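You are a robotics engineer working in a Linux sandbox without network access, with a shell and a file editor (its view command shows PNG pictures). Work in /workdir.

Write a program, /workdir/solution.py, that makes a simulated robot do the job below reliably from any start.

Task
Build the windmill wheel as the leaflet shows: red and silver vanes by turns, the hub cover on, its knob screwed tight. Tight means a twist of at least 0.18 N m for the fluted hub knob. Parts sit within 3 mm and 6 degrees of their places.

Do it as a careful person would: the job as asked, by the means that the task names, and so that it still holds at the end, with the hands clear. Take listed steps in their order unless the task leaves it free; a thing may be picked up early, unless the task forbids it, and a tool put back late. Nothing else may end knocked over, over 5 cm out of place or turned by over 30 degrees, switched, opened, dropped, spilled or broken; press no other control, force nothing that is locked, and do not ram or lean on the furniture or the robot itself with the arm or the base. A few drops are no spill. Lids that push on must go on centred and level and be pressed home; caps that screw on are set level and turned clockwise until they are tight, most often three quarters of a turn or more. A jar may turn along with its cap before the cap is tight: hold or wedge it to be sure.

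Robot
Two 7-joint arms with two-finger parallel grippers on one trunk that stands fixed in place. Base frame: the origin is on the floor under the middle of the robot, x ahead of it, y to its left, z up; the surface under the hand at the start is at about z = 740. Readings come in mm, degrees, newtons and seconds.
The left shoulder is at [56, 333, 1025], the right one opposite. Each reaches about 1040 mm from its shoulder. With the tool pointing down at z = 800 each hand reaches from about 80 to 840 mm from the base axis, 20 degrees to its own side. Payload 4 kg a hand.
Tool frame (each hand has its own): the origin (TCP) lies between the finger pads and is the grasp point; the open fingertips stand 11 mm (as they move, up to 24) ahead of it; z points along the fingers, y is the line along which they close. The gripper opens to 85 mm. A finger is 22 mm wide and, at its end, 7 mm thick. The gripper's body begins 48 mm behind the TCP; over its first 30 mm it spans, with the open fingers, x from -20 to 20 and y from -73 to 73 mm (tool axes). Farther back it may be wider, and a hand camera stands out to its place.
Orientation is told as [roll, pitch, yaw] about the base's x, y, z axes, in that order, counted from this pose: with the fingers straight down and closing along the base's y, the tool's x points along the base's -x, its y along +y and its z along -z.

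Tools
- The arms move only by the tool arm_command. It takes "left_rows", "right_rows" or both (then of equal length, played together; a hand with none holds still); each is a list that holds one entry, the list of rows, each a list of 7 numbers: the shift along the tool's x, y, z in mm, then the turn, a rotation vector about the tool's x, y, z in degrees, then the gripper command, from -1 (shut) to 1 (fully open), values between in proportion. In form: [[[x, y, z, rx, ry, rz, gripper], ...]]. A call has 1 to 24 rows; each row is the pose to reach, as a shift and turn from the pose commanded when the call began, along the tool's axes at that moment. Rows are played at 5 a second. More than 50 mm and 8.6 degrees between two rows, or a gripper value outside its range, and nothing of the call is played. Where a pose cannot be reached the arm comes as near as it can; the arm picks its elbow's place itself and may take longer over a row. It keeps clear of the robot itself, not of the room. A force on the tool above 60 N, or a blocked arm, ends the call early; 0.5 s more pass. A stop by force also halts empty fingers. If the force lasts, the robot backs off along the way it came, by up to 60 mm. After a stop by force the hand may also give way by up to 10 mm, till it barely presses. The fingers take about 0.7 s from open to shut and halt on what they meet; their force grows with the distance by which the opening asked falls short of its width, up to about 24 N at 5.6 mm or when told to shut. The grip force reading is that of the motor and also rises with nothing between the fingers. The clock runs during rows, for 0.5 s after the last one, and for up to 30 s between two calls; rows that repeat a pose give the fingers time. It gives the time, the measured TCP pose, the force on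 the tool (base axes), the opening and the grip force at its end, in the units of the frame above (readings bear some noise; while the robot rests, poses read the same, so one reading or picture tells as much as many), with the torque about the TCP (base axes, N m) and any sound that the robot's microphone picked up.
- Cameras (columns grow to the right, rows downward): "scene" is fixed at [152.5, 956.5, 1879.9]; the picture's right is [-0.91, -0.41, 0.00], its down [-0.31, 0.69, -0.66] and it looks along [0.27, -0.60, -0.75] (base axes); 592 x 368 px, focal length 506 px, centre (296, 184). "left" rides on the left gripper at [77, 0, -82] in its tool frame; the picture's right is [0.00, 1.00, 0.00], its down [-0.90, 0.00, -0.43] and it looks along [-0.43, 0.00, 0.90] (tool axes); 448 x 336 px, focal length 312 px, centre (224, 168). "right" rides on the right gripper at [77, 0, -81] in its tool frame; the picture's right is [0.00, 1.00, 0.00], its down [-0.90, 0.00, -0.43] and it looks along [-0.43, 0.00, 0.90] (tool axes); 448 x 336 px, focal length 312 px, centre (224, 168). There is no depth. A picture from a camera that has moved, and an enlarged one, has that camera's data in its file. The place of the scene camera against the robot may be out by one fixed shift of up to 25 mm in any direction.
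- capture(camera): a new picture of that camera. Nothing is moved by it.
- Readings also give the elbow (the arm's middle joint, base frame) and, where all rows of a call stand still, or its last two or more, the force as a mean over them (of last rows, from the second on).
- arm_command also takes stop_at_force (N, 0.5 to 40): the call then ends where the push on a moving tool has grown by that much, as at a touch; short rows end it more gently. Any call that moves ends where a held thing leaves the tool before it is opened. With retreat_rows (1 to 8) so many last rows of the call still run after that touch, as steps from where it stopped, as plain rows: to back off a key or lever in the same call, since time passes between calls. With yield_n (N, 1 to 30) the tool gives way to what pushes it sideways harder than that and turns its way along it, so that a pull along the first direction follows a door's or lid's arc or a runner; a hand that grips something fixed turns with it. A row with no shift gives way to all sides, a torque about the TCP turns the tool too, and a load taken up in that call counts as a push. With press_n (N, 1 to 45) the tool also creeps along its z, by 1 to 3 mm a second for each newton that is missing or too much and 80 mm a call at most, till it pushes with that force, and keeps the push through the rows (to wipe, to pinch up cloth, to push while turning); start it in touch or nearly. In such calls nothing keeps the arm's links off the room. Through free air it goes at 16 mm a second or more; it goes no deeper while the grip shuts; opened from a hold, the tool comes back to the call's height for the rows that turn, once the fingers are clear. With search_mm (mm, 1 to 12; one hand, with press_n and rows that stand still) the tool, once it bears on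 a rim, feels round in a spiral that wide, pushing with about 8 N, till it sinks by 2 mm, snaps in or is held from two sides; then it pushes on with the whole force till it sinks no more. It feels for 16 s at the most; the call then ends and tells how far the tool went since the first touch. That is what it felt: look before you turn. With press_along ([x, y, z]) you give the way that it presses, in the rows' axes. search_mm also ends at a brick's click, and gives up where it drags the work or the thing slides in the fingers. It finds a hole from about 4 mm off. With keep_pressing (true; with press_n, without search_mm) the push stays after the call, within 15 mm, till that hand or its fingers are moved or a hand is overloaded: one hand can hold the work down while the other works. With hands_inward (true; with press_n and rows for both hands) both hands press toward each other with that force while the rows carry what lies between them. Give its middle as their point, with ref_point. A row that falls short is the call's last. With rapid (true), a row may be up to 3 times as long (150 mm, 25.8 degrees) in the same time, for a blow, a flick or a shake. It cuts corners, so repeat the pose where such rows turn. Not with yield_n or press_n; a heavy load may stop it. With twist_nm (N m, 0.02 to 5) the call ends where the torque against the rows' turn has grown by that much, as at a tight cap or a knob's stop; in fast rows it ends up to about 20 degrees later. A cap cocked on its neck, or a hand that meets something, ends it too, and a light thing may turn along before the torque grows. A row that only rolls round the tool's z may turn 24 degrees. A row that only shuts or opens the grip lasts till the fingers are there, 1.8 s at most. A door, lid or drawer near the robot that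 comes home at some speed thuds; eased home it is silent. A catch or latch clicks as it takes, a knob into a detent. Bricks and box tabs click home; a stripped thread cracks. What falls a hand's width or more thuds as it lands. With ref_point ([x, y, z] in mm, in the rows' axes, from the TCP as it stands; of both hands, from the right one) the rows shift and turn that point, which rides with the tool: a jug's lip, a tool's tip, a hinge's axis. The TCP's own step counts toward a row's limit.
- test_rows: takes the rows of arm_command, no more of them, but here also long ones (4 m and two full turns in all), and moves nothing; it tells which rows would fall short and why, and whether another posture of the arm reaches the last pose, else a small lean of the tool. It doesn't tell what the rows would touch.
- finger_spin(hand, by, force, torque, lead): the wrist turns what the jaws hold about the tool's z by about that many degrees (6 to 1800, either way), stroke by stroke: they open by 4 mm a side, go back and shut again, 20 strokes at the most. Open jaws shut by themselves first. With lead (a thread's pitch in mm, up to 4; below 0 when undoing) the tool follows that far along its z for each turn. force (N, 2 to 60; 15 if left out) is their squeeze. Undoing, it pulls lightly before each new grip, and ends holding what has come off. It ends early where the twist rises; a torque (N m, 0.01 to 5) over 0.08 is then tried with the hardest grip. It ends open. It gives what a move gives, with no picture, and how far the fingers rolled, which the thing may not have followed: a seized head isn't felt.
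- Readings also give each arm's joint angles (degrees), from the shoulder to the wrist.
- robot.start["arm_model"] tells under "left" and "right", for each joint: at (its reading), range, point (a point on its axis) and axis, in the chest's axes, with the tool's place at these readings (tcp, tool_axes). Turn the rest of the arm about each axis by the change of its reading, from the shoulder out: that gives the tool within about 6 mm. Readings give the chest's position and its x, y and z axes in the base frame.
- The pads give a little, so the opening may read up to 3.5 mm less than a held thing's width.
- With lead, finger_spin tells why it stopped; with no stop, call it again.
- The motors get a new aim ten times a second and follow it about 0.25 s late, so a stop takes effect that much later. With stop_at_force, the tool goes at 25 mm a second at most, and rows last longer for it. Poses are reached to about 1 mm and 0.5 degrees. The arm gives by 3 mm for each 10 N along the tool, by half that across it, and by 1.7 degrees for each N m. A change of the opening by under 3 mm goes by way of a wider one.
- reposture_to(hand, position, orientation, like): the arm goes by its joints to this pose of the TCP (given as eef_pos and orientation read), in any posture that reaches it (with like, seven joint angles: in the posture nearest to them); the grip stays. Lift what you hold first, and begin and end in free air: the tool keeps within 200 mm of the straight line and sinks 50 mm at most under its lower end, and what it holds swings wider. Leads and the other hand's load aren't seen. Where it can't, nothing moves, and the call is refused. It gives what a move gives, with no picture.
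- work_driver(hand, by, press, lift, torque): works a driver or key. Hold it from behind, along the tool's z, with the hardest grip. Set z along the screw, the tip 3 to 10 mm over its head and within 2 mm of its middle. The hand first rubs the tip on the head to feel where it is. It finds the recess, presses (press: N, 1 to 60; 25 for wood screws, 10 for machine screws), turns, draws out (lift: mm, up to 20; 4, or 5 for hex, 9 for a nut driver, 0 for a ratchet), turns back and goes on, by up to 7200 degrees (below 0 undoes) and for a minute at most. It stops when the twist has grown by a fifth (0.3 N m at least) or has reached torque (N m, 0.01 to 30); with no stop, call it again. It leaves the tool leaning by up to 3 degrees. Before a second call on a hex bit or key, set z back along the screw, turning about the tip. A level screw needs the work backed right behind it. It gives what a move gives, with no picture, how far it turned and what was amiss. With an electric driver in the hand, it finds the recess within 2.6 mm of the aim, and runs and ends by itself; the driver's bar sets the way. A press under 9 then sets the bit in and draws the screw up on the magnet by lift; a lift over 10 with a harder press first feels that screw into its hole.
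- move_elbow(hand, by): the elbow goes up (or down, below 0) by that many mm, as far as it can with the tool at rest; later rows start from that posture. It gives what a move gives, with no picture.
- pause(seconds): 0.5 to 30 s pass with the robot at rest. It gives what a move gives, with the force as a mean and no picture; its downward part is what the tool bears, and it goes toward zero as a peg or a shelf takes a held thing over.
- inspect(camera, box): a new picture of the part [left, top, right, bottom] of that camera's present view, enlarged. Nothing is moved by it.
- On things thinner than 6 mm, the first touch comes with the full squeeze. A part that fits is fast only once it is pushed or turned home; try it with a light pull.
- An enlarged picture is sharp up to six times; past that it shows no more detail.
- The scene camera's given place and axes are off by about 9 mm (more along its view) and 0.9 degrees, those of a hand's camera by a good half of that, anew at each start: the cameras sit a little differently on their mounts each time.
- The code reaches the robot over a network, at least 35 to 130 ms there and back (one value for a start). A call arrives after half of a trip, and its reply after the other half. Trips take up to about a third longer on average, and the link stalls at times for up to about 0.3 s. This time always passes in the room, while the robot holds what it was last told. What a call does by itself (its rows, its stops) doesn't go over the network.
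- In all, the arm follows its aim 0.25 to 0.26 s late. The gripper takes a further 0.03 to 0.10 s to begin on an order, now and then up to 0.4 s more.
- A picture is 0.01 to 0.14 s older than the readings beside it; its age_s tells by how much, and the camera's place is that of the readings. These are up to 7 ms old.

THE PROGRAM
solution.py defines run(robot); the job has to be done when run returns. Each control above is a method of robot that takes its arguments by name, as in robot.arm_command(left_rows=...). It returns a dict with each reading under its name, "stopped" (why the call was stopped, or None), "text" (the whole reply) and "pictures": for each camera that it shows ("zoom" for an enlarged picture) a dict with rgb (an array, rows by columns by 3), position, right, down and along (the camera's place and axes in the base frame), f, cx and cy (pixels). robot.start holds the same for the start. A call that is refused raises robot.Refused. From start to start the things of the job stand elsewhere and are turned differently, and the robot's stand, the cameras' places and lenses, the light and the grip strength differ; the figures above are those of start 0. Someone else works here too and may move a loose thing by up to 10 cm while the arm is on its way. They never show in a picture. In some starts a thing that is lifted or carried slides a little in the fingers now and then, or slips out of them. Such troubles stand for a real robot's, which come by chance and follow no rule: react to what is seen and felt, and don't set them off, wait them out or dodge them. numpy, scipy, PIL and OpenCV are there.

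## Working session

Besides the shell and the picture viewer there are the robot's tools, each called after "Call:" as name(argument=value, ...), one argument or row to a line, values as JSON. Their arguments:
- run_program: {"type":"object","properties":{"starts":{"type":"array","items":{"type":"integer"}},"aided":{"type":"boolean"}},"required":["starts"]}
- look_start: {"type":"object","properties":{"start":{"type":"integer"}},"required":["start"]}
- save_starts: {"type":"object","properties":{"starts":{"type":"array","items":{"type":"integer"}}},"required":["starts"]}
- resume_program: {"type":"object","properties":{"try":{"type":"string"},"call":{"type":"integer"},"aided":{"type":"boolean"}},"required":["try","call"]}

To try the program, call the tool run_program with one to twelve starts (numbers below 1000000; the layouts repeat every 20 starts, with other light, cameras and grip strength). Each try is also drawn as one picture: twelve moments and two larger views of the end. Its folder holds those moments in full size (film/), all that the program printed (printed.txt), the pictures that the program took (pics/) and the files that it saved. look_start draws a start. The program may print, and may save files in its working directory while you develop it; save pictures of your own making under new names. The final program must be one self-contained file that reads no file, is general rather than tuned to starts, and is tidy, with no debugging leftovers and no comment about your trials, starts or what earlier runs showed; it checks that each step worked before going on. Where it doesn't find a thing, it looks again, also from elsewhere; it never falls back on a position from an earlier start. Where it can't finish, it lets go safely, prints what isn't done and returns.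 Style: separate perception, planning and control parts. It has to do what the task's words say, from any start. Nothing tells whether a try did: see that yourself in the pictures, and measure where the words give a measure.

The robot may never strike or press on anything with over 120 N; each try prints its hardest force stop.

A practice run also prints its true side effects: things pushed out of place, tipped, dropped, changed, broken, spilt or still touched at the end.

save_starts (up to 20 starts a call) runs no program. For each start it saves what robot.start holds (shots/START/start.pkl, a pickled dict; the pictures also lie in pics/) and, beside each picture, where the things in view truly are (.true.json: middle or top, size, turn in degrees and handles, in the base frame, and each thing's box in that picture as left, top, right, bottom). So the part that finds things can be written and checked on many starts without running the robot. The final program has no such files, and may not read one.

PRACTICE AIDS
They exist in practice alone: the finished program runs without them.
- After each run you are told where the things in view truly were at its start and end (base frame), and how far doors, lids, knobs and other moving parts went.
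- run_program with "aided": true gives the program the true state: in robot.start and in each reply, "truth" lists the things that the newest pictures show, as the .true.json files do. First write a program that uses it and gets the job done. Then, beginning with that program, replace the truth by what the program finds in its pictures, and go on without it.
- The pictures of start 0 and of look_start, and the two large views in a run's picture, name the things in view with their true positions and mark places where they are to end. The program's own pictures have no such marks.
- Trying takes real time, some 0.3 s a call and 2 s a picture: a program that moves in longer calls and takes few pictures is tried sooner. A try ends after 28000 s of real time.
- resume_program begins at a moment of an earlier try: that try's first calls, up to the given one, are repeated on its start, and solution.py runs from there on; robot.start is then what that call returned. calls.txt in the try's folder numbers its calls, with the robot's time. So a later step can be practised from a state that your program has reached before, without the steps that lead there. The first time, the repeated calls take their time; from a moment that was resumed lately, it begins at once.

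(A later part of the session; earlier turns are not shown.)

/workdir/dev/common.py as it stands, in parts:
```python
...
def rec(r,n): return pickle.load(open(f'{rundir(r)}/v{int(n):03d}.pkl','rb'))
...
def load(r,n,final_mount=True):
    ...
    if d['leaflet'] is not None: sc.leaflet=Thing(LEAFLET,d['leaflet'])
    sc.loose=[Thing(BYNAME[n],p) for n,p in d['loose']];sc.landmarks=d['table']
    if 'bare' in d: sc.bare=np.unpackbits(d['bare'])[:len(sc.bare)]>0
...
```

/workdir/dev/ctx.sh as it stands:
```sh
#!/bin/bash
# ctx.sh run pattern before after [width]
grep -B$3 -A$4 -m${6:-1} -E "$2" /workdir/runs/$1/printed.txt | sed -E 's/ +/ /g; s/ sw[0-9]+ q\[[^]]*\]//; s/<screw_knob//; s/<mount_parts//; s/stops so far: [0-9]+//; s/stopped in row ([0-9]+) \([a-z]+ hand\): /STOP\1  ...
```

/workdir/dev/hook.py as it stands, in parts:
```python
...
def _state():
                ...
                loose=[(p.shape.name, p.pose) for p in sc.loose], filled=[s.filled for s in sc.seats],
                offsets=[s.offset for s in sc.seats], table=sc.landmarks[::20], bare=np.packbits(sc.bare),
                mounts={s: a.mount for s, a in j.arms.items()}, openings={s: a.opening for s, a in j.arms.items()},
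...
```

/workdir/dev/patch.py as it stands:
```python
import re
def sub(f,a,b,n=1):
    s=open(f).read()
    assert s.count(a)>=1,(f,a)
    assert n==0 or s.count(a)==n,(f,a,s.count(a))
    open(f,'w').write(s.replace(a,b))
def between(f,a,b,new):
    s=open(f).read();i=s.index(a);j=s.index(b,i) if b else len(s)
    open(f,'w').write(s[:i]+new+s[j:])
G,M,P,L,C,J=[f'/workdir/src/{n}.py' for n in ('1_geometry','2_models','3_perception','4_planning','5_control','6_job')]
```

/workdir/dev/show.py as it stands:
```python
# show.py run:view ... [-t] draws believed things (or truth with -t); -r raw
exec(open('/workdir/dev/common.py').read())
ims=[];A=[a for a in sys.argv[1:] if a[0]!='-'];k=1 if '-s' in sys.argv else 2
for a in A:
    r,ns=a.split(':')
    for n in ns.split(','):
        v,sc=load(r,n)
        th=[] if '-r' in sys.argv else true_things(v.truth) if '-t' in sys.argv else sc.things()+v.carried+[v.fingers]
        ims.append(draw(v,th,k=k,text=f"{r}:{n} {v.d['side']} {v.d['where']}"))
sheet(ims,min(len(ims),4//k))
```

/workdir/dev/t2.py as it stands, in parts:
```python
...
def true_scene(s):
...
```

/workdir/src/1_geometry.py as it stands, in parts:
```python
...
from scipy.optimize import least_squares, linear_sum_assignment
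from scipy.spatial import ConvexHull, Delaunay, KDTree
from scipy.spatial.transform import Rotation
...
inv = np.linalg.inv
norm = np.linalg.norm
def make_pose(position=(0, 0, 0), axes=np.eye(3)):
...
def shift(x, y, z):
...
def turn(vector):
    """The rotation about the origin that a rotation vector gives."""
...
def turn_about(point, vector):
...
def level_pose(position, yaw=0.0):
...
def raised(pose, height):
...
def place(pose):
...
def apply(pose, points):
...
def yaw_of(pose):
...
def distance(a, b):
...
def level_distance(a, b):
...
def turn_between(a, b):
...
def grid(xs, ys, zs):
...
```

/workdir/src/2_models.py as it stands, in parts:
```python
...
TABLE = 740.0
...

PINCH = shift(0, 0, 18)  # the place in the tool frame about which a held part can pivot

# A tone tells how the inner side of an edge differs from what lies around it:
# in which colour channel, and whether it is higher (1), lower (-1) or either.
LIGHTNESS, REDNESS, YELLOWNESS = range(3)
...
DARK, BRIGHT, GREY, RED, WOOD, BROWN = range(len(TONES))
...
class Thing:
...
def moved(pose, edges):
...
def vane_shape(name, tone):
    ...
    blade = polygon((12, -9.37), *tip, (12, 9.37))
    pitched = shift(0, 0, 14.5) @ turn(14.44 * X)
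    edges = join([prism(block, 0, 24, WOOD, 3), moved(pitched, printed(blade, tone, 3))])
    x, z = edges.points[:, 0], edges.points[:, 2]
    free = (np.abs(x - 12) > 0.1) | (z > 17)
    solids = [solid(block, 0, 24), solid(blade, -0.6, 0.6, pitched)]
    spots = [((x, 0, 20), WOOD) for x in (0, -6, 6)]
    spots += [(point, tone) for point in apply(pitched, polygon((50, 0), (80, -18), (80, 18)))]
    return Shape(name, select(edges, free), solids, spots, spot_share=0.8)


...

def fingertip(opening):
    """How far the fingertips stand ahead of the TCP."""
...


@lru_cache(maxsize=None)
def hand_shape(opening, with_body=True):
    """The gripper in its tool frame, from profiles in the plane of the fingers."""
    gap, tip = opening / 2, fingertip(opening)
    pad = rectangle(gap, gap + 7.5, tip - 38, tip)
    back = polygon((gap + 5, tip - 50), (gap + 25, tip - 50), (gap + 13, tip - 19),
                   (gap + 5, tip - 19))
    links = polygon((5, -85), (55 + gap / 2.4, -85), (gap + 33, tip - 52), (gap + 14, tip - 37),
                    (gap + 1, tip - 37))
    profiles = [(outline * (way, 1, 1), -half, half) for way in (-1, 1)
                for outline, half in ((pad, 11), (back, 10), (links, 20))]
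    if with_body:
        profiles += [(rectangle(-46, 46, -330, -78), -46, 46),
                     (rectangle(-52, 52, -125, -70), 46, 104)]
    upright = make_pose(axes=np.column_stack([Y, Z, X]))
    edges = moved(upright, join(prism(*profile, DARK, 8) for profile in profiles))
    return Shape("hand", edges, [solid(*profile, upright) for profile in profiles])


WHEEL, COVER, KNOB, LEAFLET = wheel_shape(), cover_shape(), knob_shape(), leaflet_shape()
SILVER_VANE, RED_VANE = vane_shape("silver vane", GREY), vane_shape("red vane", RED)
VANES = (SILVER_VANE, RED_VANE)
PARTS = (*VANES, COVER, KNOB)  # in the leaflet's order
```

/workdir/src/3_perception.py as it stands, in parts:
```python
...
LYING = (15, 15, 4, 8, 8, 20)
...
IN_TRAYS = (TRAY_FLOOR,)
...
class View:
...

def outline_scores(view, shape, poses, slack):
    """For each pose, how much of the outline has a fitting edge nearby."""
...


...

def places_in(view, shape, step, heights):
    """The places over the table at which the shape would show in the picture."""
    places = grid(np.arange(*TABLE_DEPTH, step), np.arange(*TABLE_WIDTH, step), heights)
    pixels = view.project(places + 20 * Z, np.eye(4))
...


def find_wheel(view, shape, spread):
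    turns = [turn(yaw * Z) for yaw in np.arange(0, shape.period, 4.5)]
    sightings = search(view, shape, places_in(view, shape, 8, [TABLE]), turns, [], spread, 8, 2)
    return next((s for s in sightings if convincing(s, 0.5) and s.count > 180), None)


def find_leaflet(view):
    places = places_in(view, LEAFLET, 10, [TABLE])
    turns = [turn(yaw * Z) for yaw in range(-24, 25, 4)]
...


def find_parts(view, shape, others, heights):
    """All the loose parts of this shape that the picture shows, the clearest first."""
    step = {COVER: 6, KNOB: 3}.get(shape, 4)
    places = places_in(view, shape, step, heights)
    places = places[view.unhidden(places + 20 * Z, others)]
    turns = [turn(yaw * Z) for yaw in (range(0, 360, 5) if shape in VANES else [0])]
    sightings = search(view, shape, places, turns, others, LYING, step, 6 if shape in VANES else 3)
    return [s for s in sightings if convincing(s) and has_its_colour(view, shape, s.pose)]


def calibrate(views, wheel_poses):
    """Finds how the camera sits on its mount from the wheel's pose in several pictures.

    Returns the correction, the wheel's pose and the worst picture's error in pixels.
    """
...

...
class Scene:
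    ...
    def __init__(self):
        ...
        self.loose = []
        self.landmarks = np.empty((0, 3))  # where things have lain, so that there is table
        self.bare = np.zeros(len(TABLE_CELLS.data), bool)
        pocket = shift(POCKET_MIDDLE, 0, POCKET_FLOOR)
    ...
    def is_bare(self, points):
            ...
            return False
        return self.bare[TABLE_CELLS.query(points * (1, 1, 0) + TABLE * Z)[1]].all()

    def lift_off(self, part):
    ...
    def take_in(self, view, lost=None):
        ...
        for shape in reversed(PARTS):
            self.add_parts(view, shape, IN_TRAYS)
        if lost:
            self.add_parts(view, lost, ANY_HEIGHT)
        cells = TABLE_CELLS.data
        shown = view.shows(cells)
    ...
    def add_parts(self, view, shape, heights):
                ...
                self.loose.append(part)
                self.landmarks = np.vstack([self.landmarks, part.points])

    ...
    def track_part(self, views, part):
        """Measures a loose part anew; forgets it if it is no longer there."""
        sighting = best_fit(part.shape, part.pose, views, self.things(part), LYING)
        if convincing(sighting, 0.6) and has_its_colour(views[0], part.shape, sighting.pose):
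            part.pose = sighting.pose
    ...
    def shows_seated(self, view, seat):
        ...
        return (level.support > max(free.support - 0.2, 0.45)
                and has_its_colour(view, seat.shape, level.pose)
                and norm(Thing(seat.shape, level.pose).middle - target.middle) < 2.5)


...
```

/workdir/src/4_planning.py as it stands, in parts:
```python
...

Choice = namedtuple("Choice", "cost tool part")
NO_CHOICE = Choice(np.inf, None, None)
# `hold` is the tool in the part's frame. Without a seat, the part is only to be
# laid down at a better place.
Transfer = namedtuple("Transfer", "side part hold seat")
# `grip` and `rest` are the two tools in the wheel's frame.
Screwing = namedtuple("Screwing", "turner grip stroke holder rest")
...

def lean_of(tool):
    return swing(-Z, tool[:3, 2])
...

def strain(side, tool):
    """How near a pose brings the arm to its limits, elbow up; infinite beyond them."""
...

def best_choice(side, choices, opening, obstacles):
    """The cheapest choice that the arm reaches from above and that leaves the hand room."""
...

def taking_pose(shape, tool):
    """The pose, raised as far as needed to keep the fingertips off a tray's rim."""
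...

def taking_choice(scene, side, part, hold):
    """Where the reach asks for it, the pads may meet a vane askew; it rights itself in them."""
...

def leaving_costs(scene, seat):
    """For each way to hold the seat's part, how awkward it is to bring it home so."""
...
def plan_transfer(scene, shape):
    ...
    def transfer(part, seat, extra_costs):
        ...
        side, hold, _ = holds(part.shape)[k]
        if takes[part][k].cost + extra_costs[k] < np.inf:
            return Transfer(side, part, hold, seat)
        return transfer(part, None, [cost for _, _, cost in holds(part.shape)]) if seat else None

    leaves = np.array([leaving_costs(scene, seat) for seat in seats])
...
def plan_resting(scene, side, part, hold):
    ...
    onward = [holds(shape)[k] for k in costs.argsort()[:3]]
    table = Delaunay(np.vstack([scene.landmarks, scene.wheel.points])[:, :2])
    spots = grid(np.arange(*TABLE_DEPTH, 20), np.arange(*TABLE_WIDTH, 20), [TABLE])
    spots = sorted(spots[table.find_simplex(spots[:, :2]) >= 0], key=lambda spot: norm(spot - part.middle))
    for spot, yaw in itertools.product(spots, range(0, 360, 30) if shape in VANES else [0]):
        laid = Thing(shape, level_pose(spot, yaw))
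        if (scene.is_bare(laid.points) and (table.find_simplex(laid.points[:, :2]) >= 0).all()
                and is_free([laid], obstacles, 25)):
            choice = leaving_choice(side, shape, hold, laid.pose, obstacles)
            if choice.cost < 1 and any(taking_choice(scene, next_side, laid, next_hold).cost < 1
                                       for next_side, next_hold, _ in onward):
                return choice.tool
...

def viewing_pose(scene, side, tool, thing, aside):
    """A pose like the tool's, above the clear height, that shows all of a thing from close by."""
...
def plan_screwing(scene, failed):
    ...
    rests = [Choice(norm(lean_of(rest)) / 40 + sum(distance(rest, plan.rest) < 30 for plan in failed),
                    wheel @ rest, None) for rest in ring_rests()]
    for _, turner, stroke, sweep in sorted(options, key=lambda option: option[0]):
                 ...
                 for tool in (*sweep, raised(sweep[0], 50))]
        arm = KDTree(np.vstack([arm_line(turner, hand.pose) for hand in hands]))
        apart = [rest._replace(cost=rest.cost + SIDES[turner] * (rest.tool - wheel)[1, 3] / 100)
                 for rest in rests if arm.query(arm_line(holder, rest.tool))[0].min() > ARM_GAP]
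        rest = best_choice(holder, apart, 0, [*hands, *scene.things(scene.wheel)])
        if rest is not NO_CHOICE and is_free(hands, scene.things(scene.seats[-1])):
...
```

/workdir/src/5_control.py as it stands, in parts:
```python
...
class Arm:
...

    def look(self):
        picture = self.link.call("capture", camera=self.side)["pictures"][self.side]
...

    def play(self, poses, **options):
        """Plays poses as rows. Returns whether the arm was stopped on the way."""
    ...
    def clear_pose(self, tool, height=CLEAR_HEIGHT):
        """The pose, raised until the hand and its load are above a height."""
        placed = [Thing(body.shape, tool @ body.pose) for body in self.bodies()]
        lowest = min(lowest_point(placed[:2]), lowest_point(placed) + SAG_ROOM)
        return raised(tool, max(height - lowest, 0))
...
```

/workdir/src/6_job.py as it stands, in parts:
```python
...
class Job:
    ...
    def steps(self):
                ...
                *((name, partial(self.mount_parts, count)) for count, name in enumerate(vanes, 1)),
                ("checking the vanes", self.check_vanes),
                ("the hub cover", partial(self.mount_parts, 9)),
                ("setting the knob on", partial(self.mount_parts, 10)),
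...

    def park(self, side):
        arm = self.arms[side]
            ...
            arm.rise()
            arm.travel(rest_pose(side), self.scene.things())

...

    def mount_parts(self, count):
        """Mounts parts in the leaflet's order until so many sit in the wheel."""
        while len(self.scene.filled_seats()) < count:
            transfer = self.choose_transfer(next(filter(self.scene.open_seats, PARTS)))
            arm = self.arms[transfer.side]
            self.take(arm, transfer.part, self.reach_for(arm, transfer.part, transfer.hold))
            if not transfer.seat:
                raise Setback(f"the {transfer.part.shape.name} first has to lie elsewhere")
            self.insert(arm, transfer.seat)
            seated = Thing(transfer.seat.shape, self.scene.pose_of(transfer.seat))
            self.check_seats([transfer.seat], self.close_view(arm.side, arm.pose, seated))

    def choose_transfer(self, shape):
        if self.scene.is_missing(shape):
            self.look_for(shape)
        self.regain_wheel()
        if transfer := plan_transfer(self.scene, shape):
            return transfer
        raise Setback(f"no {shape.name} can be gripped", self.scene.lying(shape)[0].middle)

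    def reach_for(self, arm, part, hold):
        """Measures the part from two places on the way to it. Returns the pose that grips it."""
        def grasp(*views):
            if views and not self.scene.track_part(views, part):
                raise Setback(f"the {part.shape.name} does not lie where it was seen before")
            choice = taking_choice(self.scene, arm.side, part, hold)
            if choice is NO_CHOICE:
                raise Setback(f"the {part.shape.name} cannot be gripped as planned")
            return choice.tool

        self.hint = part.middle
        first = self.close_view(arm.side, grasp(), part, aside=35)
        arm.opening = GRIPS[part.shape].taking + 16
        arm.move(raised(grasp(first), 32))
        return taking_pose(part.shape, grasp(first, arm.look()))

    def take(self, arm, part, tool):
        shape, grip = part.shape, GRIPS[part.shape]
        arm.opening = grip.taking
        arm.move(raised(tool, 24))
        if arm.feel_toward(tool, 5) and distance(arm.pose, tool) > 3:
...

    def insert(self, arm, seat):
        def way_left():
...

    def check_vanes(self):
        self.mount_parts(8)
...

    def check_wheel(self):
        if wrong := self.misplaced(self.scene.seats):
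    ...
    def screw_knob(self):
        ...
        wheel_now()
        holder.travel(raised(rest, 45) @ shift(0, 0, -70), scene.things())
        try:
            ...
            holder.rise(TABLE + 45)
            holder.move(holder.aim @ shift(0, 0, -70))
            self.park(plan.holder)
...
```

```bash
cd /workdir && dev/ctx.sh 022_start33 "DROP hub" 0 110 130 | tail -n +24 | grep -vE "travel<send|WHEEL" | head -50; python dev/show.py 22.33:76,77,83,95 -r -s
```

```text
[346] view 83 right view_from<overhead_views<look_for
[347] 634s r _f<travel<park n14 [ 399.8 -520.3 961.2] f-0 l0 w85.3 F[-2.1 -0.2 0. ] T0.0
[349] view 84 left view_from<overhead_views<look_for
 SEEN 0.88/69 hub cover [ 634.5 -109.2 772.7] yaw -0.2 tilt 1.0 ERR [-0.5 0.6 0.7] dyaw 0.0 true tilt 0
[350] 641s l _f<travel<park n13 [400. 521.2 958.7] f0 l0 w85.0 F[-0.3 -0.1 0. ] T-0.03
[352] view 85 right reach_for
 FIT track_part 0.95/85 hub cover [ 635.9 -109.6 772.5] yaw -0.7 tilt 0.3 ERR [1. 0.4 0.5] dyaw 0.0 true tilt 0
[353] 646s r _f<move<reach_for n4 [ 636.6 -109.7 835.1] f22 l0 w68.2 F[-0.8 0. 0.5] T-0.01
[354] view 86 right reach_for
 FIT track_part 0.74/75 hub cover [ 636.2 -109.7 773.3] yaw -6.0 tilt 0.2 ERR [1.2 0.3 1.3] dyaw 0.0 true tilt 0
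[355] 648s r _f<move<take n2 [ 636.6 -109.5 827.2] f17 l0 w52.3 F[0.5 0.2 0.9] T-0.01
[356] 650s r feel_toward<take n7 [ 636.5 -110.2 803.6] f17 l0 w52.3 F[ 0. -0.1 0.8] T-0.01
[357] 651s r set_opening<take n1 [ 636.6 -110.3 804. ] f17 l0 w32.4 F[ 0.1 -0.6 0. ] T0.0
[358] 652s r _f<move<rise n5 [ 637. -109.8 843.5] f17 l0 w32.4 F[ 0.1 0.2 -0.4] T-0.01
[359] 654s r weigh_load<take n6 [ 637. -109.8 843.3] f17 l0 w32.4 F[ 0.6 -0.3 0.5] T-0.02
 WEIGHT 0.39 hub cover
[361] view 87 right line_up<insert
 FIT measure_load 0.83/65 hub cover [ 636. -111.2 811.7] yaw -7.3 tilt 0.4 ERR [-0. -0.2 0.7] dyaw 0.0 true tilt 0
 HOME [ 637.01 -109.92 803.29]
[362] 656s r _f<move<insert n2 [ 637. -109.9 843. ] f15 l0 w32.4 F[-0.7 0.5 0.4] T0.0
[363] 658s r feel_toward<insert n2 [ 637.2 -110.1 839.2] f15 l0 w32.4 F[-0.3 0.6 -1.1] T0.01
[364] 660s r feel_toward<insert n17 [ 637.1 -109.6 822. ] f15 l0 w32.4 F[ 0.2 0. -0.7] T-0.01 STOP9 FORCE
[365] 665s r press<wiggle_in<insert n10 [ 634.6 -109.3 803.7] f15 l0 w32.4 F[-0.2 -0.5 0.4] T-0.01 the right tool went since the f
[366] 666s r set_opening<let_go<insert n1 [ 634.6 -109.3 803.7] f15 l0 w46.3 F[-0.3 -0.4 -0.1] T-0.02
[367] 668s r _f<move<rise n5 [ 634.9 -109.7 849.4] f15 l0 w46.3 F[0.5 0.4 0.2] T0.01
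[369] view 88 right view_from<close_view
 FIT <genexpr> 0.93/86 hub cover [ 634. -109.5 772.3] yaw -7.2 tilt 0.2 ERR [1. 0.5 0.3] dyaw 0.0 true tilt 0
 FIT <genexpr> 0.93/86 hub cover [ 634. -109.5 772.4] yaw -7.3 tilt 0.2 ERR [1.1 0.5 0.4] dyaw 0.0 true tilt 0
[370] 672s r _f<travel<park n13 [ 400. -520.5 960.9] f0 l0 w85.0 F[-0.4 0.7 0.7] T0.02
[372] view 89 left reach_for
 FIT track_part 0.98/48 knob [831.5 187.6 741.6] yaw -11.2 tilt 0.7 ERR [-2.3 0.5 -2.4] dyaw 0.8 true tilt 0
[373] 678s l _f<move<reach_for n4 [822.6 189.6 808.8] f-11 l23 w64.1 F[0.4 0.1 0. ] T-0.02
[374] view 90 left reach_for
 FIT track_part 0.93/48 knob [831.9 187.6 742.2] yaw -11.4 tilt 0.9 ERR [-2.1 0.4 -1.8] dyaw 0.6 true tilt 0
[375] 680s l _f<move<take n2 [822.9 189. 803. ] f-12 l24 w47.8 F[0. 0. 0.6] T0.01
[376] 682s l feel_toward<take n7 [822.4 189.4 779.8] f-12 l24 w47.8 F[-0.5 -0.4 -0.7] T-0.03
[377] 683s l set_opening<take n1 [822.6 189.2 779.9] f-12 l24 w30.8 F[ 0.2 0. -0.2] T-0.02
[378] 685s l _f<move<rise n7 [822.6 189.9 851.1] f-12 l24 w30.8 F[ 0.3 -1. -0.3] T0.01
[379] 687s l weigh_load<take n6 [822.5 189.9 851.2] f-12 l24 w30.8 F[-0.5 0.3 0.3] T0.01
 WEIGHT 0.31 knob
 DROP knob 4 9
 LANDED [672.1 -38.7 849.9] [(116, (730.0, 30.0, 752.0), 0)]
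Setback: the knob has left the left hand
[383] 698s l _f<travel<park n17 [398.9 520. 960. ] f0 l0 w0.0 F[0.8 0.2 0. ] T0.01
[385] view 91 right view_from<overhead_views<look_for
 SEEN 0.96/48 knob [730.6 30.9 741.2] yaw 11.9 tilt 4.0 ERR [0.3 0.1 1.1] dyaw -0.1 true tilt 0
[386] 706s r _f<travel<park n16 [ 399.5 -520.4 960.1] f0 l0 w85.0 F[ 0.2 0.2 -0.6] T0.01
[388] view 92 left reach_for
 FIT track_part 0.97/48 knob [728.6 30.7 738.7] yaw 12.5 tilt 1.4 ERR [-1.3 0.4 -1.3] dyaw 0.5 true tilt 0
[389] 712s l _f<move<reach_for n4 [725.2 32.7 805.3] f-33 l11 w64.5 F[-0.3 -0.4 0.3] T0.03
```

View /workdir/v/a.png

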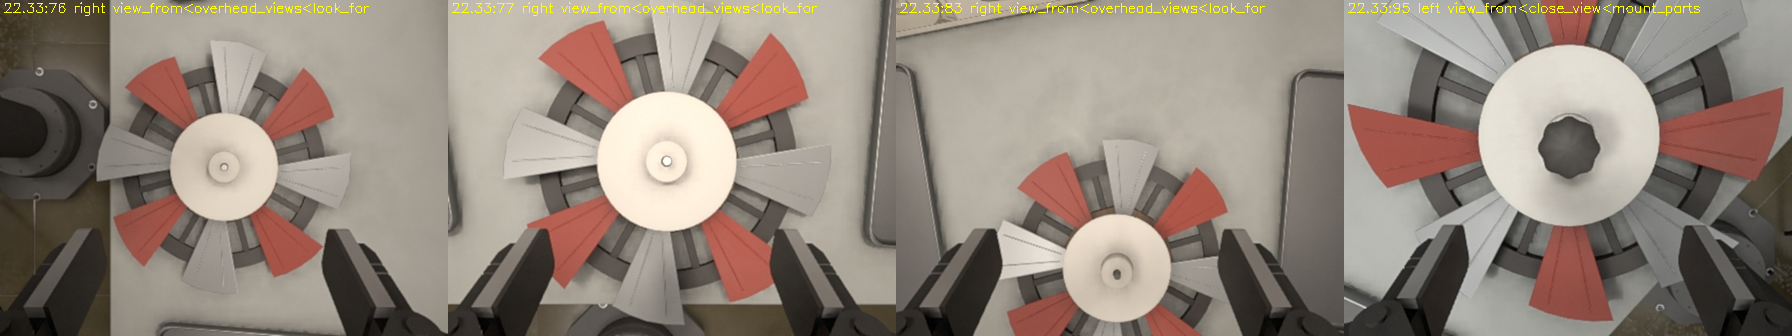

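```bash
cd /workdir && dev/ctx.sh 022_start33 "view 93" 0 10 150; python - <<'E'
exec(open('/workdir/dev/common.py').read())
for n in (88,91,92,93,94): print(n,[(t['centre'],t['tilt']) for t in rec('22.33',n)['truth'] if 'red' in t['name']])
E
python dev/show.py 22.33:91,92,93,94 -r -s
```

```text
[390] view 93 left reach_for
 FIT track_part 0.96/48 knob [728.6 30.3 738.7] yaw 12.5 tilt 0.6 ERR [-1.3 0.2 -1.3] dyaw 0.5 true tilt 0
[391] 713s l _f<move<take n2 [725.1 32.9 802. ] f-33 l11 w48.2 F[-0.3 -0.2 -0.3] T0.01
[392] 715s l feel_toward<take n7 [725. 33.2 778.4] f-33 l12 w48.2 F[0.3 1.2 0.9] T0.0
[393] 717s l set_opening<take n1 [725. 33.2 778.5] f-33 l12 w31.0 F[ 0.2 -0.5 0.1] T0.01
[394] 719s l _f<move<rise n8 [724.5 32.9 853.1] f-33 l12 w31.0 F[-0.1 0.9 0.1] T0.01
[395] 721s l weigh_load<take n6 [724.5 33. 852.8] f-33 l12 w31.0 F[-0.2 0.7 -0.3] T0.03
 WEIGHT 0.25 knob
[396] 723s l _f<travel<send n6 [ 631.7 -106. 852.9] f-52 l12 w31.0 F[ 0.3 -0.5 -0.4] T-0.03
[397] view 94 left line_up<insert
 FIT measure_load 0.88/36 knob [ 633. -110.6 812.5] yaw -7.1 tilt 1.6 ERR [-1.8 0.2 -1.5] dyaw -0.1 true tilt 1
88 [([562.0, -165.0, 760.0], 0), ([704.0, -55.0, 760.0], 0), ([579.0, -39.0, 760.0], 0), ([688.0, -181.0, 760.0], 0)]
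91 [([562.0, -165.0, 760.0], 0), ([704.0, -55.0, 760.0], 0), ([579.0, -39.0, 760.0], 0), ([688.0, -181.0, 760.0], 0)]
92 [([562.0, -165.0, 760.0], 0), ([704.0, -55.0, 760.0], 0), ([579.0, -39.0, 760.0], 0), ([688.0, -181.0, 760.0], 0)]
93 [([562.0, -165.0, 760.0], 0), ([704.0, -55.0, 760.0], 0), ([579.0, -39.0, 760.0], 0), ([688.0, -181.0, 760.0], 0)]
94 [([562.0, -165.0, 760.0], 0), ([700.0, -52.0, 766.0], 43), ([579.0, -39.0, 760.0], 0), ([688.0, -181.0, 760.0], 0)]
```

View /workdir/v/a.png

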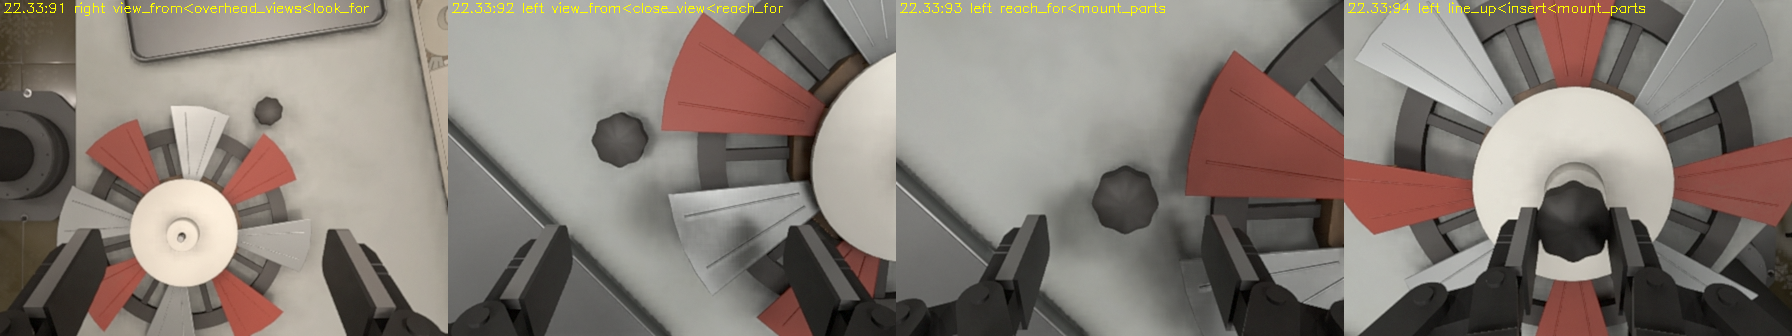

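```bash
cd /workdir && cat > /tmp/p.py <<'E'
exec(open('/workdir/dev/patch.py').read())
sub(M,'''PINCH = shift(0, 0, 18)  # the place in the tool frame about which a held part can pivot
''','''PINCH = shift(0, 0, 18)  # the place in the tool frame about which a held part can pivot
BLADE = shift(0, 0, 14.5) @ turn(14.44 * X)  # the plane of a vane's blade
OVERTURN = turn_about(12 * Z, 180 * X)  # turns a vane over and leaves its block in place
''')
sub(M,'''    pitched = shift(0, 0, 14.5) @ turn(14.44 * X)
''','')
sub(M,'moved(pitched,','moved(BLADE,');sub(M,'0.6, pitched)','0.6, BLADE)');sub(M,'apply(pitched,','apply(BLADE,')
sub(M,'''def fingertip(''','''def is_upside_down(pose):
    return pose[2, 2] < 0


def as_if_upright(pose):
    return pose @ OVERTURN if is_upside_down(pose) else pose


def fingertip(''')

sub(P,'''def outline_scores(''','''def shows_other_face(view, part, others):
    """Whether a vane lies the other way up than thought: its underside has a wooden foot."""
    points = apply(part.pose, grid(np.arange(46, 92, 2), np.arange(-9, 10, 3), [12]))
    wood = view.tone_masks[WOOD][view.indices(view.project(points, np.eye(4)))]
    foot = np.mean(wood & view.shows(points) & view.unhidden(points, others)) > 0.05
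    return part.shape in VANES and foot != (apply(inv(part.pose), view.eye)[2] < 12)


def outline_scores(''')
between(P,'def find_parts','def calibrate','''def find_parts(view, shape, others, heights):
    """All the loose parts of this shape that the picture shows, the clearest first."""
    step, tries = {COVER: (6, 3), KNOB: (3, 3)}.get(shape, (4, 6))
    turns = [turn(yaw * Z) for yaw in (range(0, 360, 5) if shape in VANES else [0])]
    sightings = []
    for height in heights:
        places = places_in(view, shape, step, height)
        places = places[view.unhidden(places + 20 * Z, others)]
        sightings += search(view, shape, places, turns, others, LYING, step, tries)
    return [sighting for sighting in sorted(sightings, key=lambda sighting: -sighting.support)
            if convincing(sighting) and has_its_colour(view, shape, sighting.pose)]


''')
sub(P,'def places_in(view, shape, step, heights)','def places_in(view, shape, step, height)')
sub(P,'np.arange(*TABLE_WIDTH, step), heights)','np.arange(*TABLE_WIDTH, step), [height])')
sub(P,'places_in(view, shape, 8, [TABLE])','places_in(view, shape, 8, TABLE)')
sub(P,'places_in(view, LEAFLET, 10, [TABLE])','places_in(view, LEAFLET, 10, TABLE)')
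sub(P,'''            self.add_parts(view, shape, IN_TRAYS)
        if lost:
            self.add_parts(view, lost, ANY_HEIGHT)
''','''            self.add_parts(view, shape, ANY_HEIGHT if shape is lost else IN_TRAYS)
''')
sub(P,'''        sighting = best_fit(part.shape, part.pose, views, self.things(part), LYING)
''','''        if shows_other_face(views[0], part, self.things(part)):
            part.pose = part.pose @ OVERTURN
        sighting = best_fit(part.shape, part.pose, views, self.things(part), LYING)
''')
sub(P,'''                and has_its_colour(view, seat.shape, level.pose)
''','''                and has_its_colour(view, seat.shape, level.pose)
                and not shows_other_face(view, target, self.things(seat))
''')

sub(L,'''Choice = namedtuple("Choice", "cost tool part")
NO_CHOICE = Choice(np.inf, None, None)
''','''# The hand has to find `room` around it at `tool`, with its fingers at `opening`.
Choice = namedtuple("Choice", "cost tool opening room")
NO_CHOICE = Choice(np.inf, None, None, None)
''')
sub(L,'''# `grip` and `rest`''','''# `tool` holds a vane out; `sweep` lists the poses of the other tool in the vane's frame.
Turning = namedtuple("Turning", "tool sweep")
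# `grip` and `rest`''')
between(L,'def best_choice','def taking_pose','''def best_choice(side, choices, obstacles):
    """The cheapest choice that the arm reaches from above and that leaves the hand room."""
    best = NO_CHOICE
    for choice in sorted(choices, key=lambda choice: choice.cost):
        if choice.cost >= best.cost:
            break
        cost = choice.cost + max(strain(side, raised(choice.tool, lift)) for lift in (0, 85))
        hands = (Thing(hand_shape(choice.opening), raised(choice.tool, lift)) for lift in (0, 15))
        if cost < best.cost and is_free(hands, obstacles, choice.room):
            best = choice._replace(cost=cost)
    return best


''')
between(L,'def taking_choice','def leaving_costs','''@lru_cache(maxsize=None)
def makeshifts(shape):
    """How a grip may stray from the best one, in the part's frame, where reach or room is short.

    The pads may meet a vane askew, high up or far back; it rights itself in them.
    """
    grip = GRIPS[shape]
    fits = ((0, grip.taking, 5), (0.5, grip.taking, 2), (3, grip.width + 7, 0.5))
    skews, backs = ((0, 6, -6, 12, -12, 20, -20), (0, 7, 13)) if shape in VANES else ((0,), (0,))
    return [Choice(cost + (skew / 7) ** 2 + lift + back,
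                   turn_about(grip.tips, skew * X) @ shift(-back, 0, lift), opening, room)
            for skew, back, lift, (cost, opening, room)
            in itertools.product(skews, backs, (0, 3, 6), fits) if back + lift < 17]


def taking_choice(scene, side, part, hold):
    choices = []
    for pose in equivalents(part.shape, as_if_upright(part.pose)):
        twist = abs(twist_of(side, pose @ hold)) / 500
        choices += [way._replace(cost=way.cost + twist, tool=pose @ way.tool @ hold)
                    for way in makeshifts(part.shape)]
    return best_choice(side, choices, scene.things(part))


def leaving_choice(side, shape, hold, goal, obstacles):
    choices = [Choice(abs(twist_of(side, pose @ hold)) / 500, pose @ hold, GRIPS[shape].leaving, 1)
               for pose in equivalents(shape, goal)]
    return best_choice(side, choices, obstacles)


''')
sub(L,'''        if takes[part][k].cost + extra_costs[k] < np.inf:
            return Transfer(side, part, hold, seat)
''','''        if takes[part][k].cost + extra_costs[k] < np.inf:
            hides_vanes = part.shape is COVER and part in blockers
            return Transfer(side, part, hold, None if hides_vanes else seat)
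''')
sub(L,'''    table = Delaunay(np.vstack([scene.landmarks, scene.wheel.points])[:, :2])
    spots = grid(np.arange(*TABLE_DEPTH, 20), np.arange(*TABLE_WIDTH, 20), [TABLE])
    spots = sorted(spots[table.find_simplex(spots[:, :2]) >= 0], key=lambda spot: norm(spot - part.middle))
''','''    spots = sorted(scene.table_spots(20), key=lambda spot: norm(spot - part.middle))
''')
sub(L,'''        if (scene.is_bare(laid.points) and (table.find_simplex(laid.points[:, :2]) >= 0).all()
                and is_free([laid], obstacles, 25)):''','''        if scene.is_bare(laid.points) and is_free([laid], obstacles, 25):''')
sub(L,'next_hold).cost < 1\n','next_hold).cost < 1.3\n')
sub(L,'''def viewing_pose(''','''def blade_sweeps():
    """Ways to roll a vane over by the end of its blade, as tool poses in the vane's frame."""
    pinch = make_pose((101, 0, 0), np.column_stack([-Y, Z, -X]))
    for face, way in itertools.product((0, 180), (1, -1)):
        yield np.array([turn_about(12 * Z, way * angle * X) @ BLADE @ turn(face * X) @ pinch
                        for angle in np.linspace(0, 180, 25)])


def plan_turning(scene, side, load):
    """Where the hands meet to turn a vane over: above the table, if possible off the wheel."""
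    helper, sweeps, options = other_side(side), list(blade_sweeps()), []
    for spot, yaw, slope in itertools.product(scene.table_spots(70), (60, 90, 120), (35, 55)):
        vane = level_pose(spot + 115 * Z, -yaw * SIDES[side]) @ turn(-slope * Y) @ OVERTURN
        tool = vane @ inv(load.pose)
        cost = strain(side, tool) + max(220 - level_distance(vane, scene.wheel.pose), 0) / 100
        for sweep in sweeps if cost < np.inf else ():
            poses = [*(vane @ sweep[::6]), *(backed_off(pose) for pose in vane @ sweep[[0, -1]])]
            twist = max(abs(twist_of(helper, pose)) for pose in poses[-2:]) / 200
            total = cost + twist + max(strain(helper, pose) for pose in poses)
            options += [(total, Turning(tool, sweep), poses)] if total < np.inf else []
    for _, turning, poses in sorted(options, key=lambda option: option[0]):
        hand = Thing(hand_shape(55), turning.tool)
        helping = [Thing(hand_shape(30), pose) for pose in poses]
        if (arm_gap(side, [turning.tool], poses) > ARM_GAP and is_free(helping, [hand])
                and is_free([hand, *helping], scene.things(), 10)):
            return turning
    return None


def viewing_pose(''')
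sub(L,'''def strain(''','''def arm_gap(side, tools, other_tools):
    """The least distance between the arms' middle lines over all these poses."""
    line = KDTree(np.vstack([arm_line(side, tool) for tool in tools]))
    return min(line.query(arm_line(other_side(side), tool))[0].min() for tool in other_tools)


def strain(''')
sub(L,'''def lean_of(''','''def backed_off(tool):
    return tool @ shift(0, 0, -70)


def lean_of(''')
sub(L,'wheel @ rest, None) for rest','wheel @ rest, 0, 1) for rest')
sub(L,'''        arm = KDTree(np.vstack([arm_line(turner, hand.pose) for hand in hands]))
''','''        tools = [hand.pose for hand in hands]
''')
sub(L,'arm.query(arm_line(holder, rest.tool))[0].min() > ARM_GAP','arm_gap(turner, tools, [rest.tool]) > ARM_GAP')
sub(L,'best_choice(holder, apart, 0, [','best_choice(holder, apart, [')

sub(P,'''        self.landmarks = np.empty((0, 3))  # where things have lain, so that there is table
''','''        self.table = np.zeros(len(TABLE_CELLS.data), bool)  # the cells between things that lay there
''')
sub(P,'''        return self.bare[TABLE_CELLS.query(points * (1, 1, 0) + TABLE * Z)[1]].all()
''','''        cells = TABLE_CELLS.query(points * (1, 1, 0) + TABLE * Z)[1]
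        return self.table[cells].all() and self.bare[cells].all()

    def table_spots(self, step):
        spots = grid(np.arange(*TABLE_DEPTH, step), np.arange(*TABLE_WIDTH, step), [TABLE])
        return spots[self.table[TABLE_CELLS.query(spots)[1]]]

    def extend_table(self, part):
        cells = TABLE_CELLS.data
        known = np.vstack([cells[self.table], self.wheel.points, part.points])[:, :2]
        sides = ConvexHull(known).equations
        self.table = np.all(cells[:, :2] @ sides[:, :2].T + sides[:, 2] < 0.01, axis=1)
''')
sub(P,'self.landmarks = np.vstack([self.landmarks, part.points])','self.extend_table(part)')
sub(G,'ConvexHull, Delaunay, KDTree','ConvexHull, KDTree')

sub(C,'''    def play(self''','''    def look_at_load(self):
        """Takes a picture and measures in it how the load sits in the fingers."""
        view = self.look()
        measured = measure_load(view, self.pose, self.load)
        if measured is None:
            raise Setback(f"the {self.load.shape.name} cannot be made out in the fingers")
        self.load.pose = measured
        return view

    def play(self''')
sub(C,'''    def look(self):''','''    def placed(self, tool):
        return [Thing(body.shape, tool @ body.pose) for body in self.bodies()]

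    def look(self):''')
sub(C,'''        placed = [Thing(body.shape, tool @ body.pose) for body in self.bodies()]
        lowest''','''        placed = self.placed(tool)
        lowest''')

sub(J,'''                ("checking the vanes", self.check_vanes),
''','')
between(J,'    def check_vanes','    def check_wheel','')
between(J,'    def mount_parts','    def insert','''    def mount_parts(self, count):
        """Mounts parts in the leaflet's order until so many sit in the wheel."""
        while len(self.scene.filled_seats()) < count:
            side, part, hold, seat = self.choose_transfer(next(filter(self.scene.open_seats, PARTS)))
            if seat and seat.shape is COVER:
                self.check_seats(self.scene.filled_seats())
            arm = self.arms[side]
            self.take(arm, part, self.reach_for(arm, part, hold))
            if is_upside_down(part.pose):
                self.turn_over(arm)
            if not seat:
                raise Setback(f"the {part.shape.name} first has to lie elsewhere")
            self.insert(arm, seat)
            seated = Thing(seat.shape, self.scene.pose_of(seat))
            self.check_seats([seat], self.close_view(side, arm.pose, seated))

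    def choose_transfer(self, shape):
        if self.scene.is_missing(shape):
            self.look_for(shape)
        self.regain_wheel()
        if transfer := plan_transfer(self.scene, shape):
            return transfer
        part = self.scene.lying(shape)[0]
        views = list(self.overhead_views(part.middle + grid([0], [-45, 45], [0]), 260, facing=0))
        if views and self.scene.track_part(views, part) and (transfer := plan_transfer(self.scene, shape)):
            return transfer
        raise Setback(f"no {shape.name} can be gripped", part.middle)

    def reach_for(self, arm, part, hold):
        """Measures the part from two places on the way to it. Returns how to grip it."""
        def grasp(*views):
            if views and not self.scene.track_part(views, part):
                raise Setback(f"the {part.shape.name} does not lie where it was seen before")
            choice = taking_choice(self.scene, arm.side, part, hold)
            if choice is NO_CHOICE:
                raise Setback(f"the {part.shape.name} cannot be gripped as planned")
            return choice

        self.hint = part.middle
        first = self.close_view(arm.side, grasp().tool, part, aside=35)
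        arm.opening = GRIPS[part.shape].taking + 16
        arm.move(raised(grasp(first).tool, 32))
        return grasp(first, arm.look())

    def take(self, arm, part, choice):
        shape, tool = part.shape, taking_pose(part.shape, choice.tool)
        arm.opening = choice.opening
        arm.move(raised(tool, 24))
        if arm.feel_toward(tool, 5) and distance(arm.pose, tool) > 3:
            raise Setback(f"the fingers met something above the {shape.name}", part.middle)
        arm.set_opening(0)
        if abs(arm.width - GRIPS[shape].width) > 3:
            raise Setback(f"the fingers shut to {arm.width:.0f} mm at the {shape.name}", part.middle)
        self.scene.lift_off(part)
        arm.load = Thing(shape, settled_in_fingers(shape, inv(arm.pose) @ part.pose))
        arm.rise()
        if all(arm.weigh_load() > HEAVIEST for _ in range(2)):
            arm.set_down()
            raise Setback(f"the {shape.name} is caught on something", part.middle, tries=4)

    def turn_over(self, arm):
        """The other hand takes the held vane by its blade, rolls it over and gives it back."""
        load, helper = arm.load, self.arms[other_side(arm.side)]
        plan = plan_turning(self.scene, arm.side, load)
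        if not plan:
            raise Setback(f"the hands cannot meet to turn the {load.shape.name} over")
        self.send(arm.side, plan.tool).look_at_load()
        sweep = arm.pose @ load.pose @ plan.sweep
        helper.opening = 30
        helper.travel(backed_off(sweep[0]), [*self.scene.things(), *arm.placed(arm.pose)])
        try:
            if helper.feel_toward(sweep[0], 4, step=5):
                raise Setback("the fingers met something on their way to the blade")
            helper.set_opening(0)
            if not helper.feel_toward(sweep[0] @ shift(0, 0, -7), 3, step=1):
                raise Setback("the fingers have no hold of the blade")
            helper.move(sweep[0])
            arm.load = None
            arm.set_opening(55)
            helper.follow(list(sweep))
            load.pose = load.pose @ OVERTURN
        finally:
            arm.set_opening(0)
            arm.load = load
            helper.set_opening(30)
            helper.move(backed_off(helper.aim))
            self.park(helper.side, arm.placed(arm.pose))
        arm.check_load()

    def lay_down(self, arm):
        arm.rise()
        part, = arm.carried()
        tool = plan_resting(self.scene, arm.side, part, inv(as_if_upright(part.pose)) @ arm.pose)
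        if tool is None:
            raise Setback(f"there is no bare place for the {part.shape.name}")
        self.scene.loose.append(self.send(arm.side, arm.clear_pose(tool)).set_down())

    def line_up(self, arm, seat):
        """Holds the part over its seat and measures both. Returns the tool pose that seats it."""
        scene, load = self.scene, arm.load
        for _ in range(4):
            choice = leaving_choice(arm.side, seat.shape, inv(load.pose), scene.pose_of(seat), scene.things())
            if choice is NO_CHOICE:
                break
            in_seat = inv(scene.pose_of(seat)) @ choice.tool @ load.pose
            view = self.send(arm.side, arm.clear_pose(choice.tool)).look_at_load()
            self.follow_wheel(view, arm.carried())
            home = scene.pose_of(seat) @ in_seat @ inv(load.pose)
            if level_distance(arm.pose, home) < 15 and turn_between(arm.pose, home) < 8:
                return home
        raise Setback(f"the {seat.shape.name} cannot be brought over its seat")

''')
sub(J,'''    def park(self, side):''','''    def park(self, side, nearby=()):''')
sub(J,'arm.travel(rest_pose(side), self.scene.things())','arm.travel(rest_pose(side), [*self.scene.things(), *nearby])')
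sub(J,'holder.travel(raised(rest, 45) @ shift(0, 0, -70),','holder.travel(backed_off(raised(rest, 45)),')
sub(J,'holder.move(holder.aim @ shift(0, 0, -70))','holder.move(backed_off(holder.aim))')
sub('/workdir/dev/hook.py','table=sc.landmarks[::20]','tab=np.packbits(sc.table)')
sub('/workdir/dev/common.py',";sc.landmarks=d['table']","""
    if 'tab' in d: sc.table=np.unpackbits(d['tab'])[:len(sc.bare)]>0
    elif len(d['table']): sc.extend_table(namedtuple('T','points')(d['table']))""")
E
python /tmp/p.py && cat dev/t2.py
```

```text
exec(open('/workdir/dev/common.py').read())
def true_scene(s):
    th={}
    for c in ['scene','left','right']:
        for t in json.load(open(f'/workdir/shots/{s}/pics/000_{c}.true.json'))['things']: th[(t['name'],tuple(t['centre']))]=t
    sc=Scene()
    for t in true_things(th.values()):
        if t.shape is WHEEL: t.pose=level_pose((*t.pose[:2,3],740),wrap(yaw_of(t.pose),45));sc.wheel=t
        elif t.shape is LEAFLET: sc.leaflet=t
        else: sc.loose.append(t);sc.landmarks=np.vstack([sc.landmarks,t.points])
    return sc
if __name__=='__main__':
  for s in range(20):
    sc=true_scene(s);o=[];t0=time.time()
    o.append('cal%d%d'%tuple(len(list(calibration_poses(a,sc.wheel))) for a in SIDES))
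    o.append('onw%d'%sum(in_the_way(sc,p) for p in sc.loose))
    for shape in (*VANES,COVER,KNOB):
        while sc.open_seats(shape):
            t=plan_transfer(sc,shape)
            if t.seat: o.append(f"{t.side[0]}{'F' if abs(facing_of(t.hold))>90 and shape in VANES else ''}{lean_of(t.hold)[:2].round().astype(int) if norm(lean_of(t.hold))>1 else ''}")
            else:
                sc.loose.remove(t.part);sc.bare[:]=True;tool=plan_resting(sc,t.side,t.part,t.hold);t.part.pose=tool@inv(t.hold);sc.loose.append(t.part);o.append('RELAY '+t.part.shape.name+txt(t.part.pose));continue
            t.seat.filled=True;sc.loose.remove(t.part)
        o.append('|')
    p=plan_screwing(sc,[])
    o.append(f'{p.turner} {p.stroke} lean {norm(lean_of(p.grip)):.0f} tw {twist_of(p.turner,sc.wheel.pose@p.grip):.0f} rest {bearing(place(p.rest))+yaw_of(sc.wheel.pose):.0f} {norm(lean_of(p.rest)):.0f} face {facing_of(p.rest)-bearing(place(p.rest)):.0f} {strain(p.holder,sc.wheel.pose@p.rest):.1f}' if p else 'NOSCREW')
    print(s,' '.join(o),round(time.time()-t0,1))
```

```bash
cd /workdir && sed -i 's/sc.landmarks=np.vstack(\[sc.landmarks,t.points\])/0/; s/^    return sc$/    for t in sc.loose: sc.extend_table(t)\n    return sc/' dev/t2.py && cat > dev/t_turn.py <<'E'
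__name__='x';exec(open('/workdir/dev/t2.py').read())
for s in range(0,20,2):
    sc=true_scene(s);o=[];t0=time.time()
    for side,hold,c in holds(RED_VANE)[::1 if s==0 else 7]:
        p=plan_turning(sc,side,Thing(RED_VANE,inv(hold)))
        if not p: o.append(f'{side[0]}NONE({facing_of(hold):.0f},{lean_of(hold)[1]:.0f})');continue
        v=p.tool@inv(hold)
        o.append(f'{side[0]}{place(v)[:2].astype(int)}y{yaw_of(v):.0f}l{norm(lean_of(p.tool)):.0f}/{norm(lean_of(v@p.sweep[0])):.0f}' if s else 'ok')
    print(s,place(sc.wheel.pose)[:2].astype(int),*o,round(time.time()-t0,1))
E
python dev/t2.py > /tmp/t2.txt & python dev/t_turn.py; wait; cut -c1-200 /tmp/t2.txt | sed 's/\[ *0 *\(-\?[0-9]*\)\]/\1/g'
```

```text
0 [579  12] lNONE(0,-0) lNONE(0,-10) lNONE(-0,10) lNONE(0,-20) lNONE(-0,20) lNONE(0,-28) lNONE(-0,28) lNONE(180,-0) lNONE(180,10) lNONE(180,-10) lNONE(180,20) lNONE(180,-20) lNONE(180,28) lNONE(180,-28) rNONE(0,-0) rNONE(0,-10) rNONE(-0,10) rNONE(0,-20) rNONE(-0,20) rNONE(0,-28) rNONE(-0,28) rNONE(180,-0) rNONE(180,10) rNONE(180,-10) rNONE(180,20) rNONE(180,-20) rNONE(180,28) rNONE(180,-28) 0.9
2 [597  33] lNONE(0,-0) lNONE(180,-0) rNONE(0,-0) rNONE(180,-0) 0.1
4 [579  61] lNONE(0,-0) lNONE(180,-0) rNONE(0,-0) rNONE(180,-0) 0.1
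6 [603  10] lNONE(0,-0) lNONE(180,-0) rNONE(0,-0) rNONE(180,-0) 0.1
8 [512 -32] lNONE(0,-0) lNONE(180,-0) rNONE(0,-0) rNONE(180,-0) 0.1
10 [535 -43] lNONE(0,-0) lNONE(180,-0) rNONE(0,-0) rNONE(180,-0) 0.1
12 [720 -82] lNONE(0,-0) lNONE(180,-0) rNONE(0,-0) rNONE(180,-0) 0.1
14 [586 -19] lNONE(0,-0) lNONE(180,-0) rNONE(0,-0) rNONE(180,-0) 0.1
16 [566  43] lNONE(0,-0) lNONE(180,-0) rNONE(0,-0) rNONE(180,-0) 0.1
18 [520 125] lNONE(0,-0) lNONE(180,-0) rNONE(0,-0) rNONE(180,-0) 0.1
0 cal33 onw0 l l20 r l | r l l r | r | l | left 135 lean 0 tw 67 rest -61 36 face -0 0.0 5.7
1 cal33 onw0 l l10 l r | l l l10 r | r | l | right 135 lean 0 tw 66 rest 69 36 face -0 0.0 4.3
2 cal33 onw0 l l l r | l r l r | r | l | left 135 lean 0 tw 63 rest -63 36 face -0 0.0 4.3
3 cal33 onw0 l-20 l10 l10 r | r-10 r l-20 r | r | l-12 | right 135 lean 0 tw 75 rest 164 18 face -270 0.1 3.8
4 cal33 onw0 l l l r | l r l r | r | l | right 135 lean 0 tw 67 rest 97 36 face -0 0.0 4.3
5 cal33 onw0 l l-10 r l | l r l r | r | l | left 135 lean 0 tw 63 rest -97 36 face -0 0.0 3.8
6 cal33 onw0 l l l r | l l10 l r | r | l | left 135 lean 0 tw 63 rest -65 36 face -0 0.0 4.8
7 cal33 onw0 l l l r | l l l r | r | l-12 | right 135 lean 0 tw 66 rest 78 36 face 0 0.0 4.4
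8 cal33 onw0 l l r10 l | r r l r10 | r | l | left 135 lean 0 tw 70 rest -66 36 face 0 0.0 4.6
9 cal33 onw0 l-10 l l10 r | r-10 r l10 r | r-12 | l-12 | right 135 lean 0 tw 62 rest 111 36 face -0 0.0 4.0
10 cal33 onw0 l l l r | l r10 l r10 | r | l | left 135 lean 0 tw 67 rest -68 36 face 0 0.0 4.7
11 cal33 onw0 l-28 l20 r10 l10 | r-10 r l-20 r10 | r-12 | l-36 | right 135 lean 0 tw 69 rest 113 36 face -0 0.0 3.5
12 cal33 onw0 r-20 l-28 r10 l10 | r-10 l-28 r r10 | r-12 | l-24 | right 135 lean 0 tw 66 rest 110 36 face -0 0.0 3.4
13 cal33 onw0 l10 r l10 l-20 | l10 r l r | r-12 | l-24 | right 135 lean 0 tw 61 rest 105 36 face -0 0.0 3.5
14 cal33 onw0 l10 l l r | l r l r | r | l | left 135 lean 0 tw 65 rest -97 36 face 0 0.0 4.7
15 cal33 onw0 l l r l10 | l l l r | r | l | right 135 lean 0 tw 66 rest 68 36 face 0 0.0 4.2
16 cal33 onw0 l l l r | l r l r | r | l-12 | left 135 lean 0 tw 67 rest -60 36 face -0 0.0 4.5
17 cal33 onw0 l l l-10 r | r l r l | r | l | left 135 lean 0 tw 61 rest -68 36 face 0 0.0 4.6
18 cal33 onw0 l l l r | l l r r | r | l | right 135 lean 0 tw 68 rest 106 36 face 0 0.0 4.3
19 cal33 onw0 l l r l | l10 r l l | r | l | left 135 lean 0 tw 67 rest -70 36 face -0 0.0 4.1
```

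```bash
cd /workdir && sed -i 's/inv(hold)/inv(hold)@OVERTURN/' dev/t_turn.py && python dev/t_turn.py
```

```text
0 [579  12] ok ok ok ok lNONE(-0,20) ok lNONE(-0,28) ok ok ok ok ok ok ok ok ok ok ok rNONE(-0,20) ok rNONE(-0,28) ok ok ok ok ok ok ok 9.0
2 [597  33] l[559 307]y-120l55/35 l[489 447]y-120l55/35 r[ 559 -357]y120l55/35 r[ 559 -357]y120l55/35 1.1
4 [579  61] l[ 480 -326]y-90l35/55 l[489 447]y-120l55/35 r[ 559 -357]y120l55/35 r[ 559 -357]y120l55/35 1.2
6 [603  10] l[ 480 -396]y-90l35/55 l[559 307]y-120l55/35 r[ 559 -357]y120l55/35 r[ 559 -357]y120l55/35 1.2
8 [512 -32] l[ 410 -396]y-90l35/55 l[489 447]y-120l55/35 r[ 559 -357]y120l55/35 r[ 559 -357]y120l55/35 1.4
10 [535 -43] l[ 480 -396]y-90l35/55 l[489 447]y-120l55/35 r[ 559 -357]y120l55/35 r[ 559 -357]y120l55/35 1.0
12 [720 -82] l[559 307]y-120l55/35 l[559 307]y-120l55/35 r[ 559 -357]y120l55/35 r[ 559 -357]y120l55/35 0.9
14 [586 -19] l[ 480 -396]y-90l35/55 l[419 447]y-120l55/35 r[ 559 -357]y120l55/35 r[ 559 -357]y120l55/35 1.2
16 [566  43] l[ 480 -326]y-90l35/55 l[489 447]y-120l55/35 r[ 559 -357]y120l55/35 r[ 559 -357]y120l55/35 1.1
18 [520 125] l[ 410 -326]y-90l35/55 l[489 447]y-120l55/35 r[ 559 -357]y120l55/35 r[ 559 -357]y120l55/35 1.3
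```

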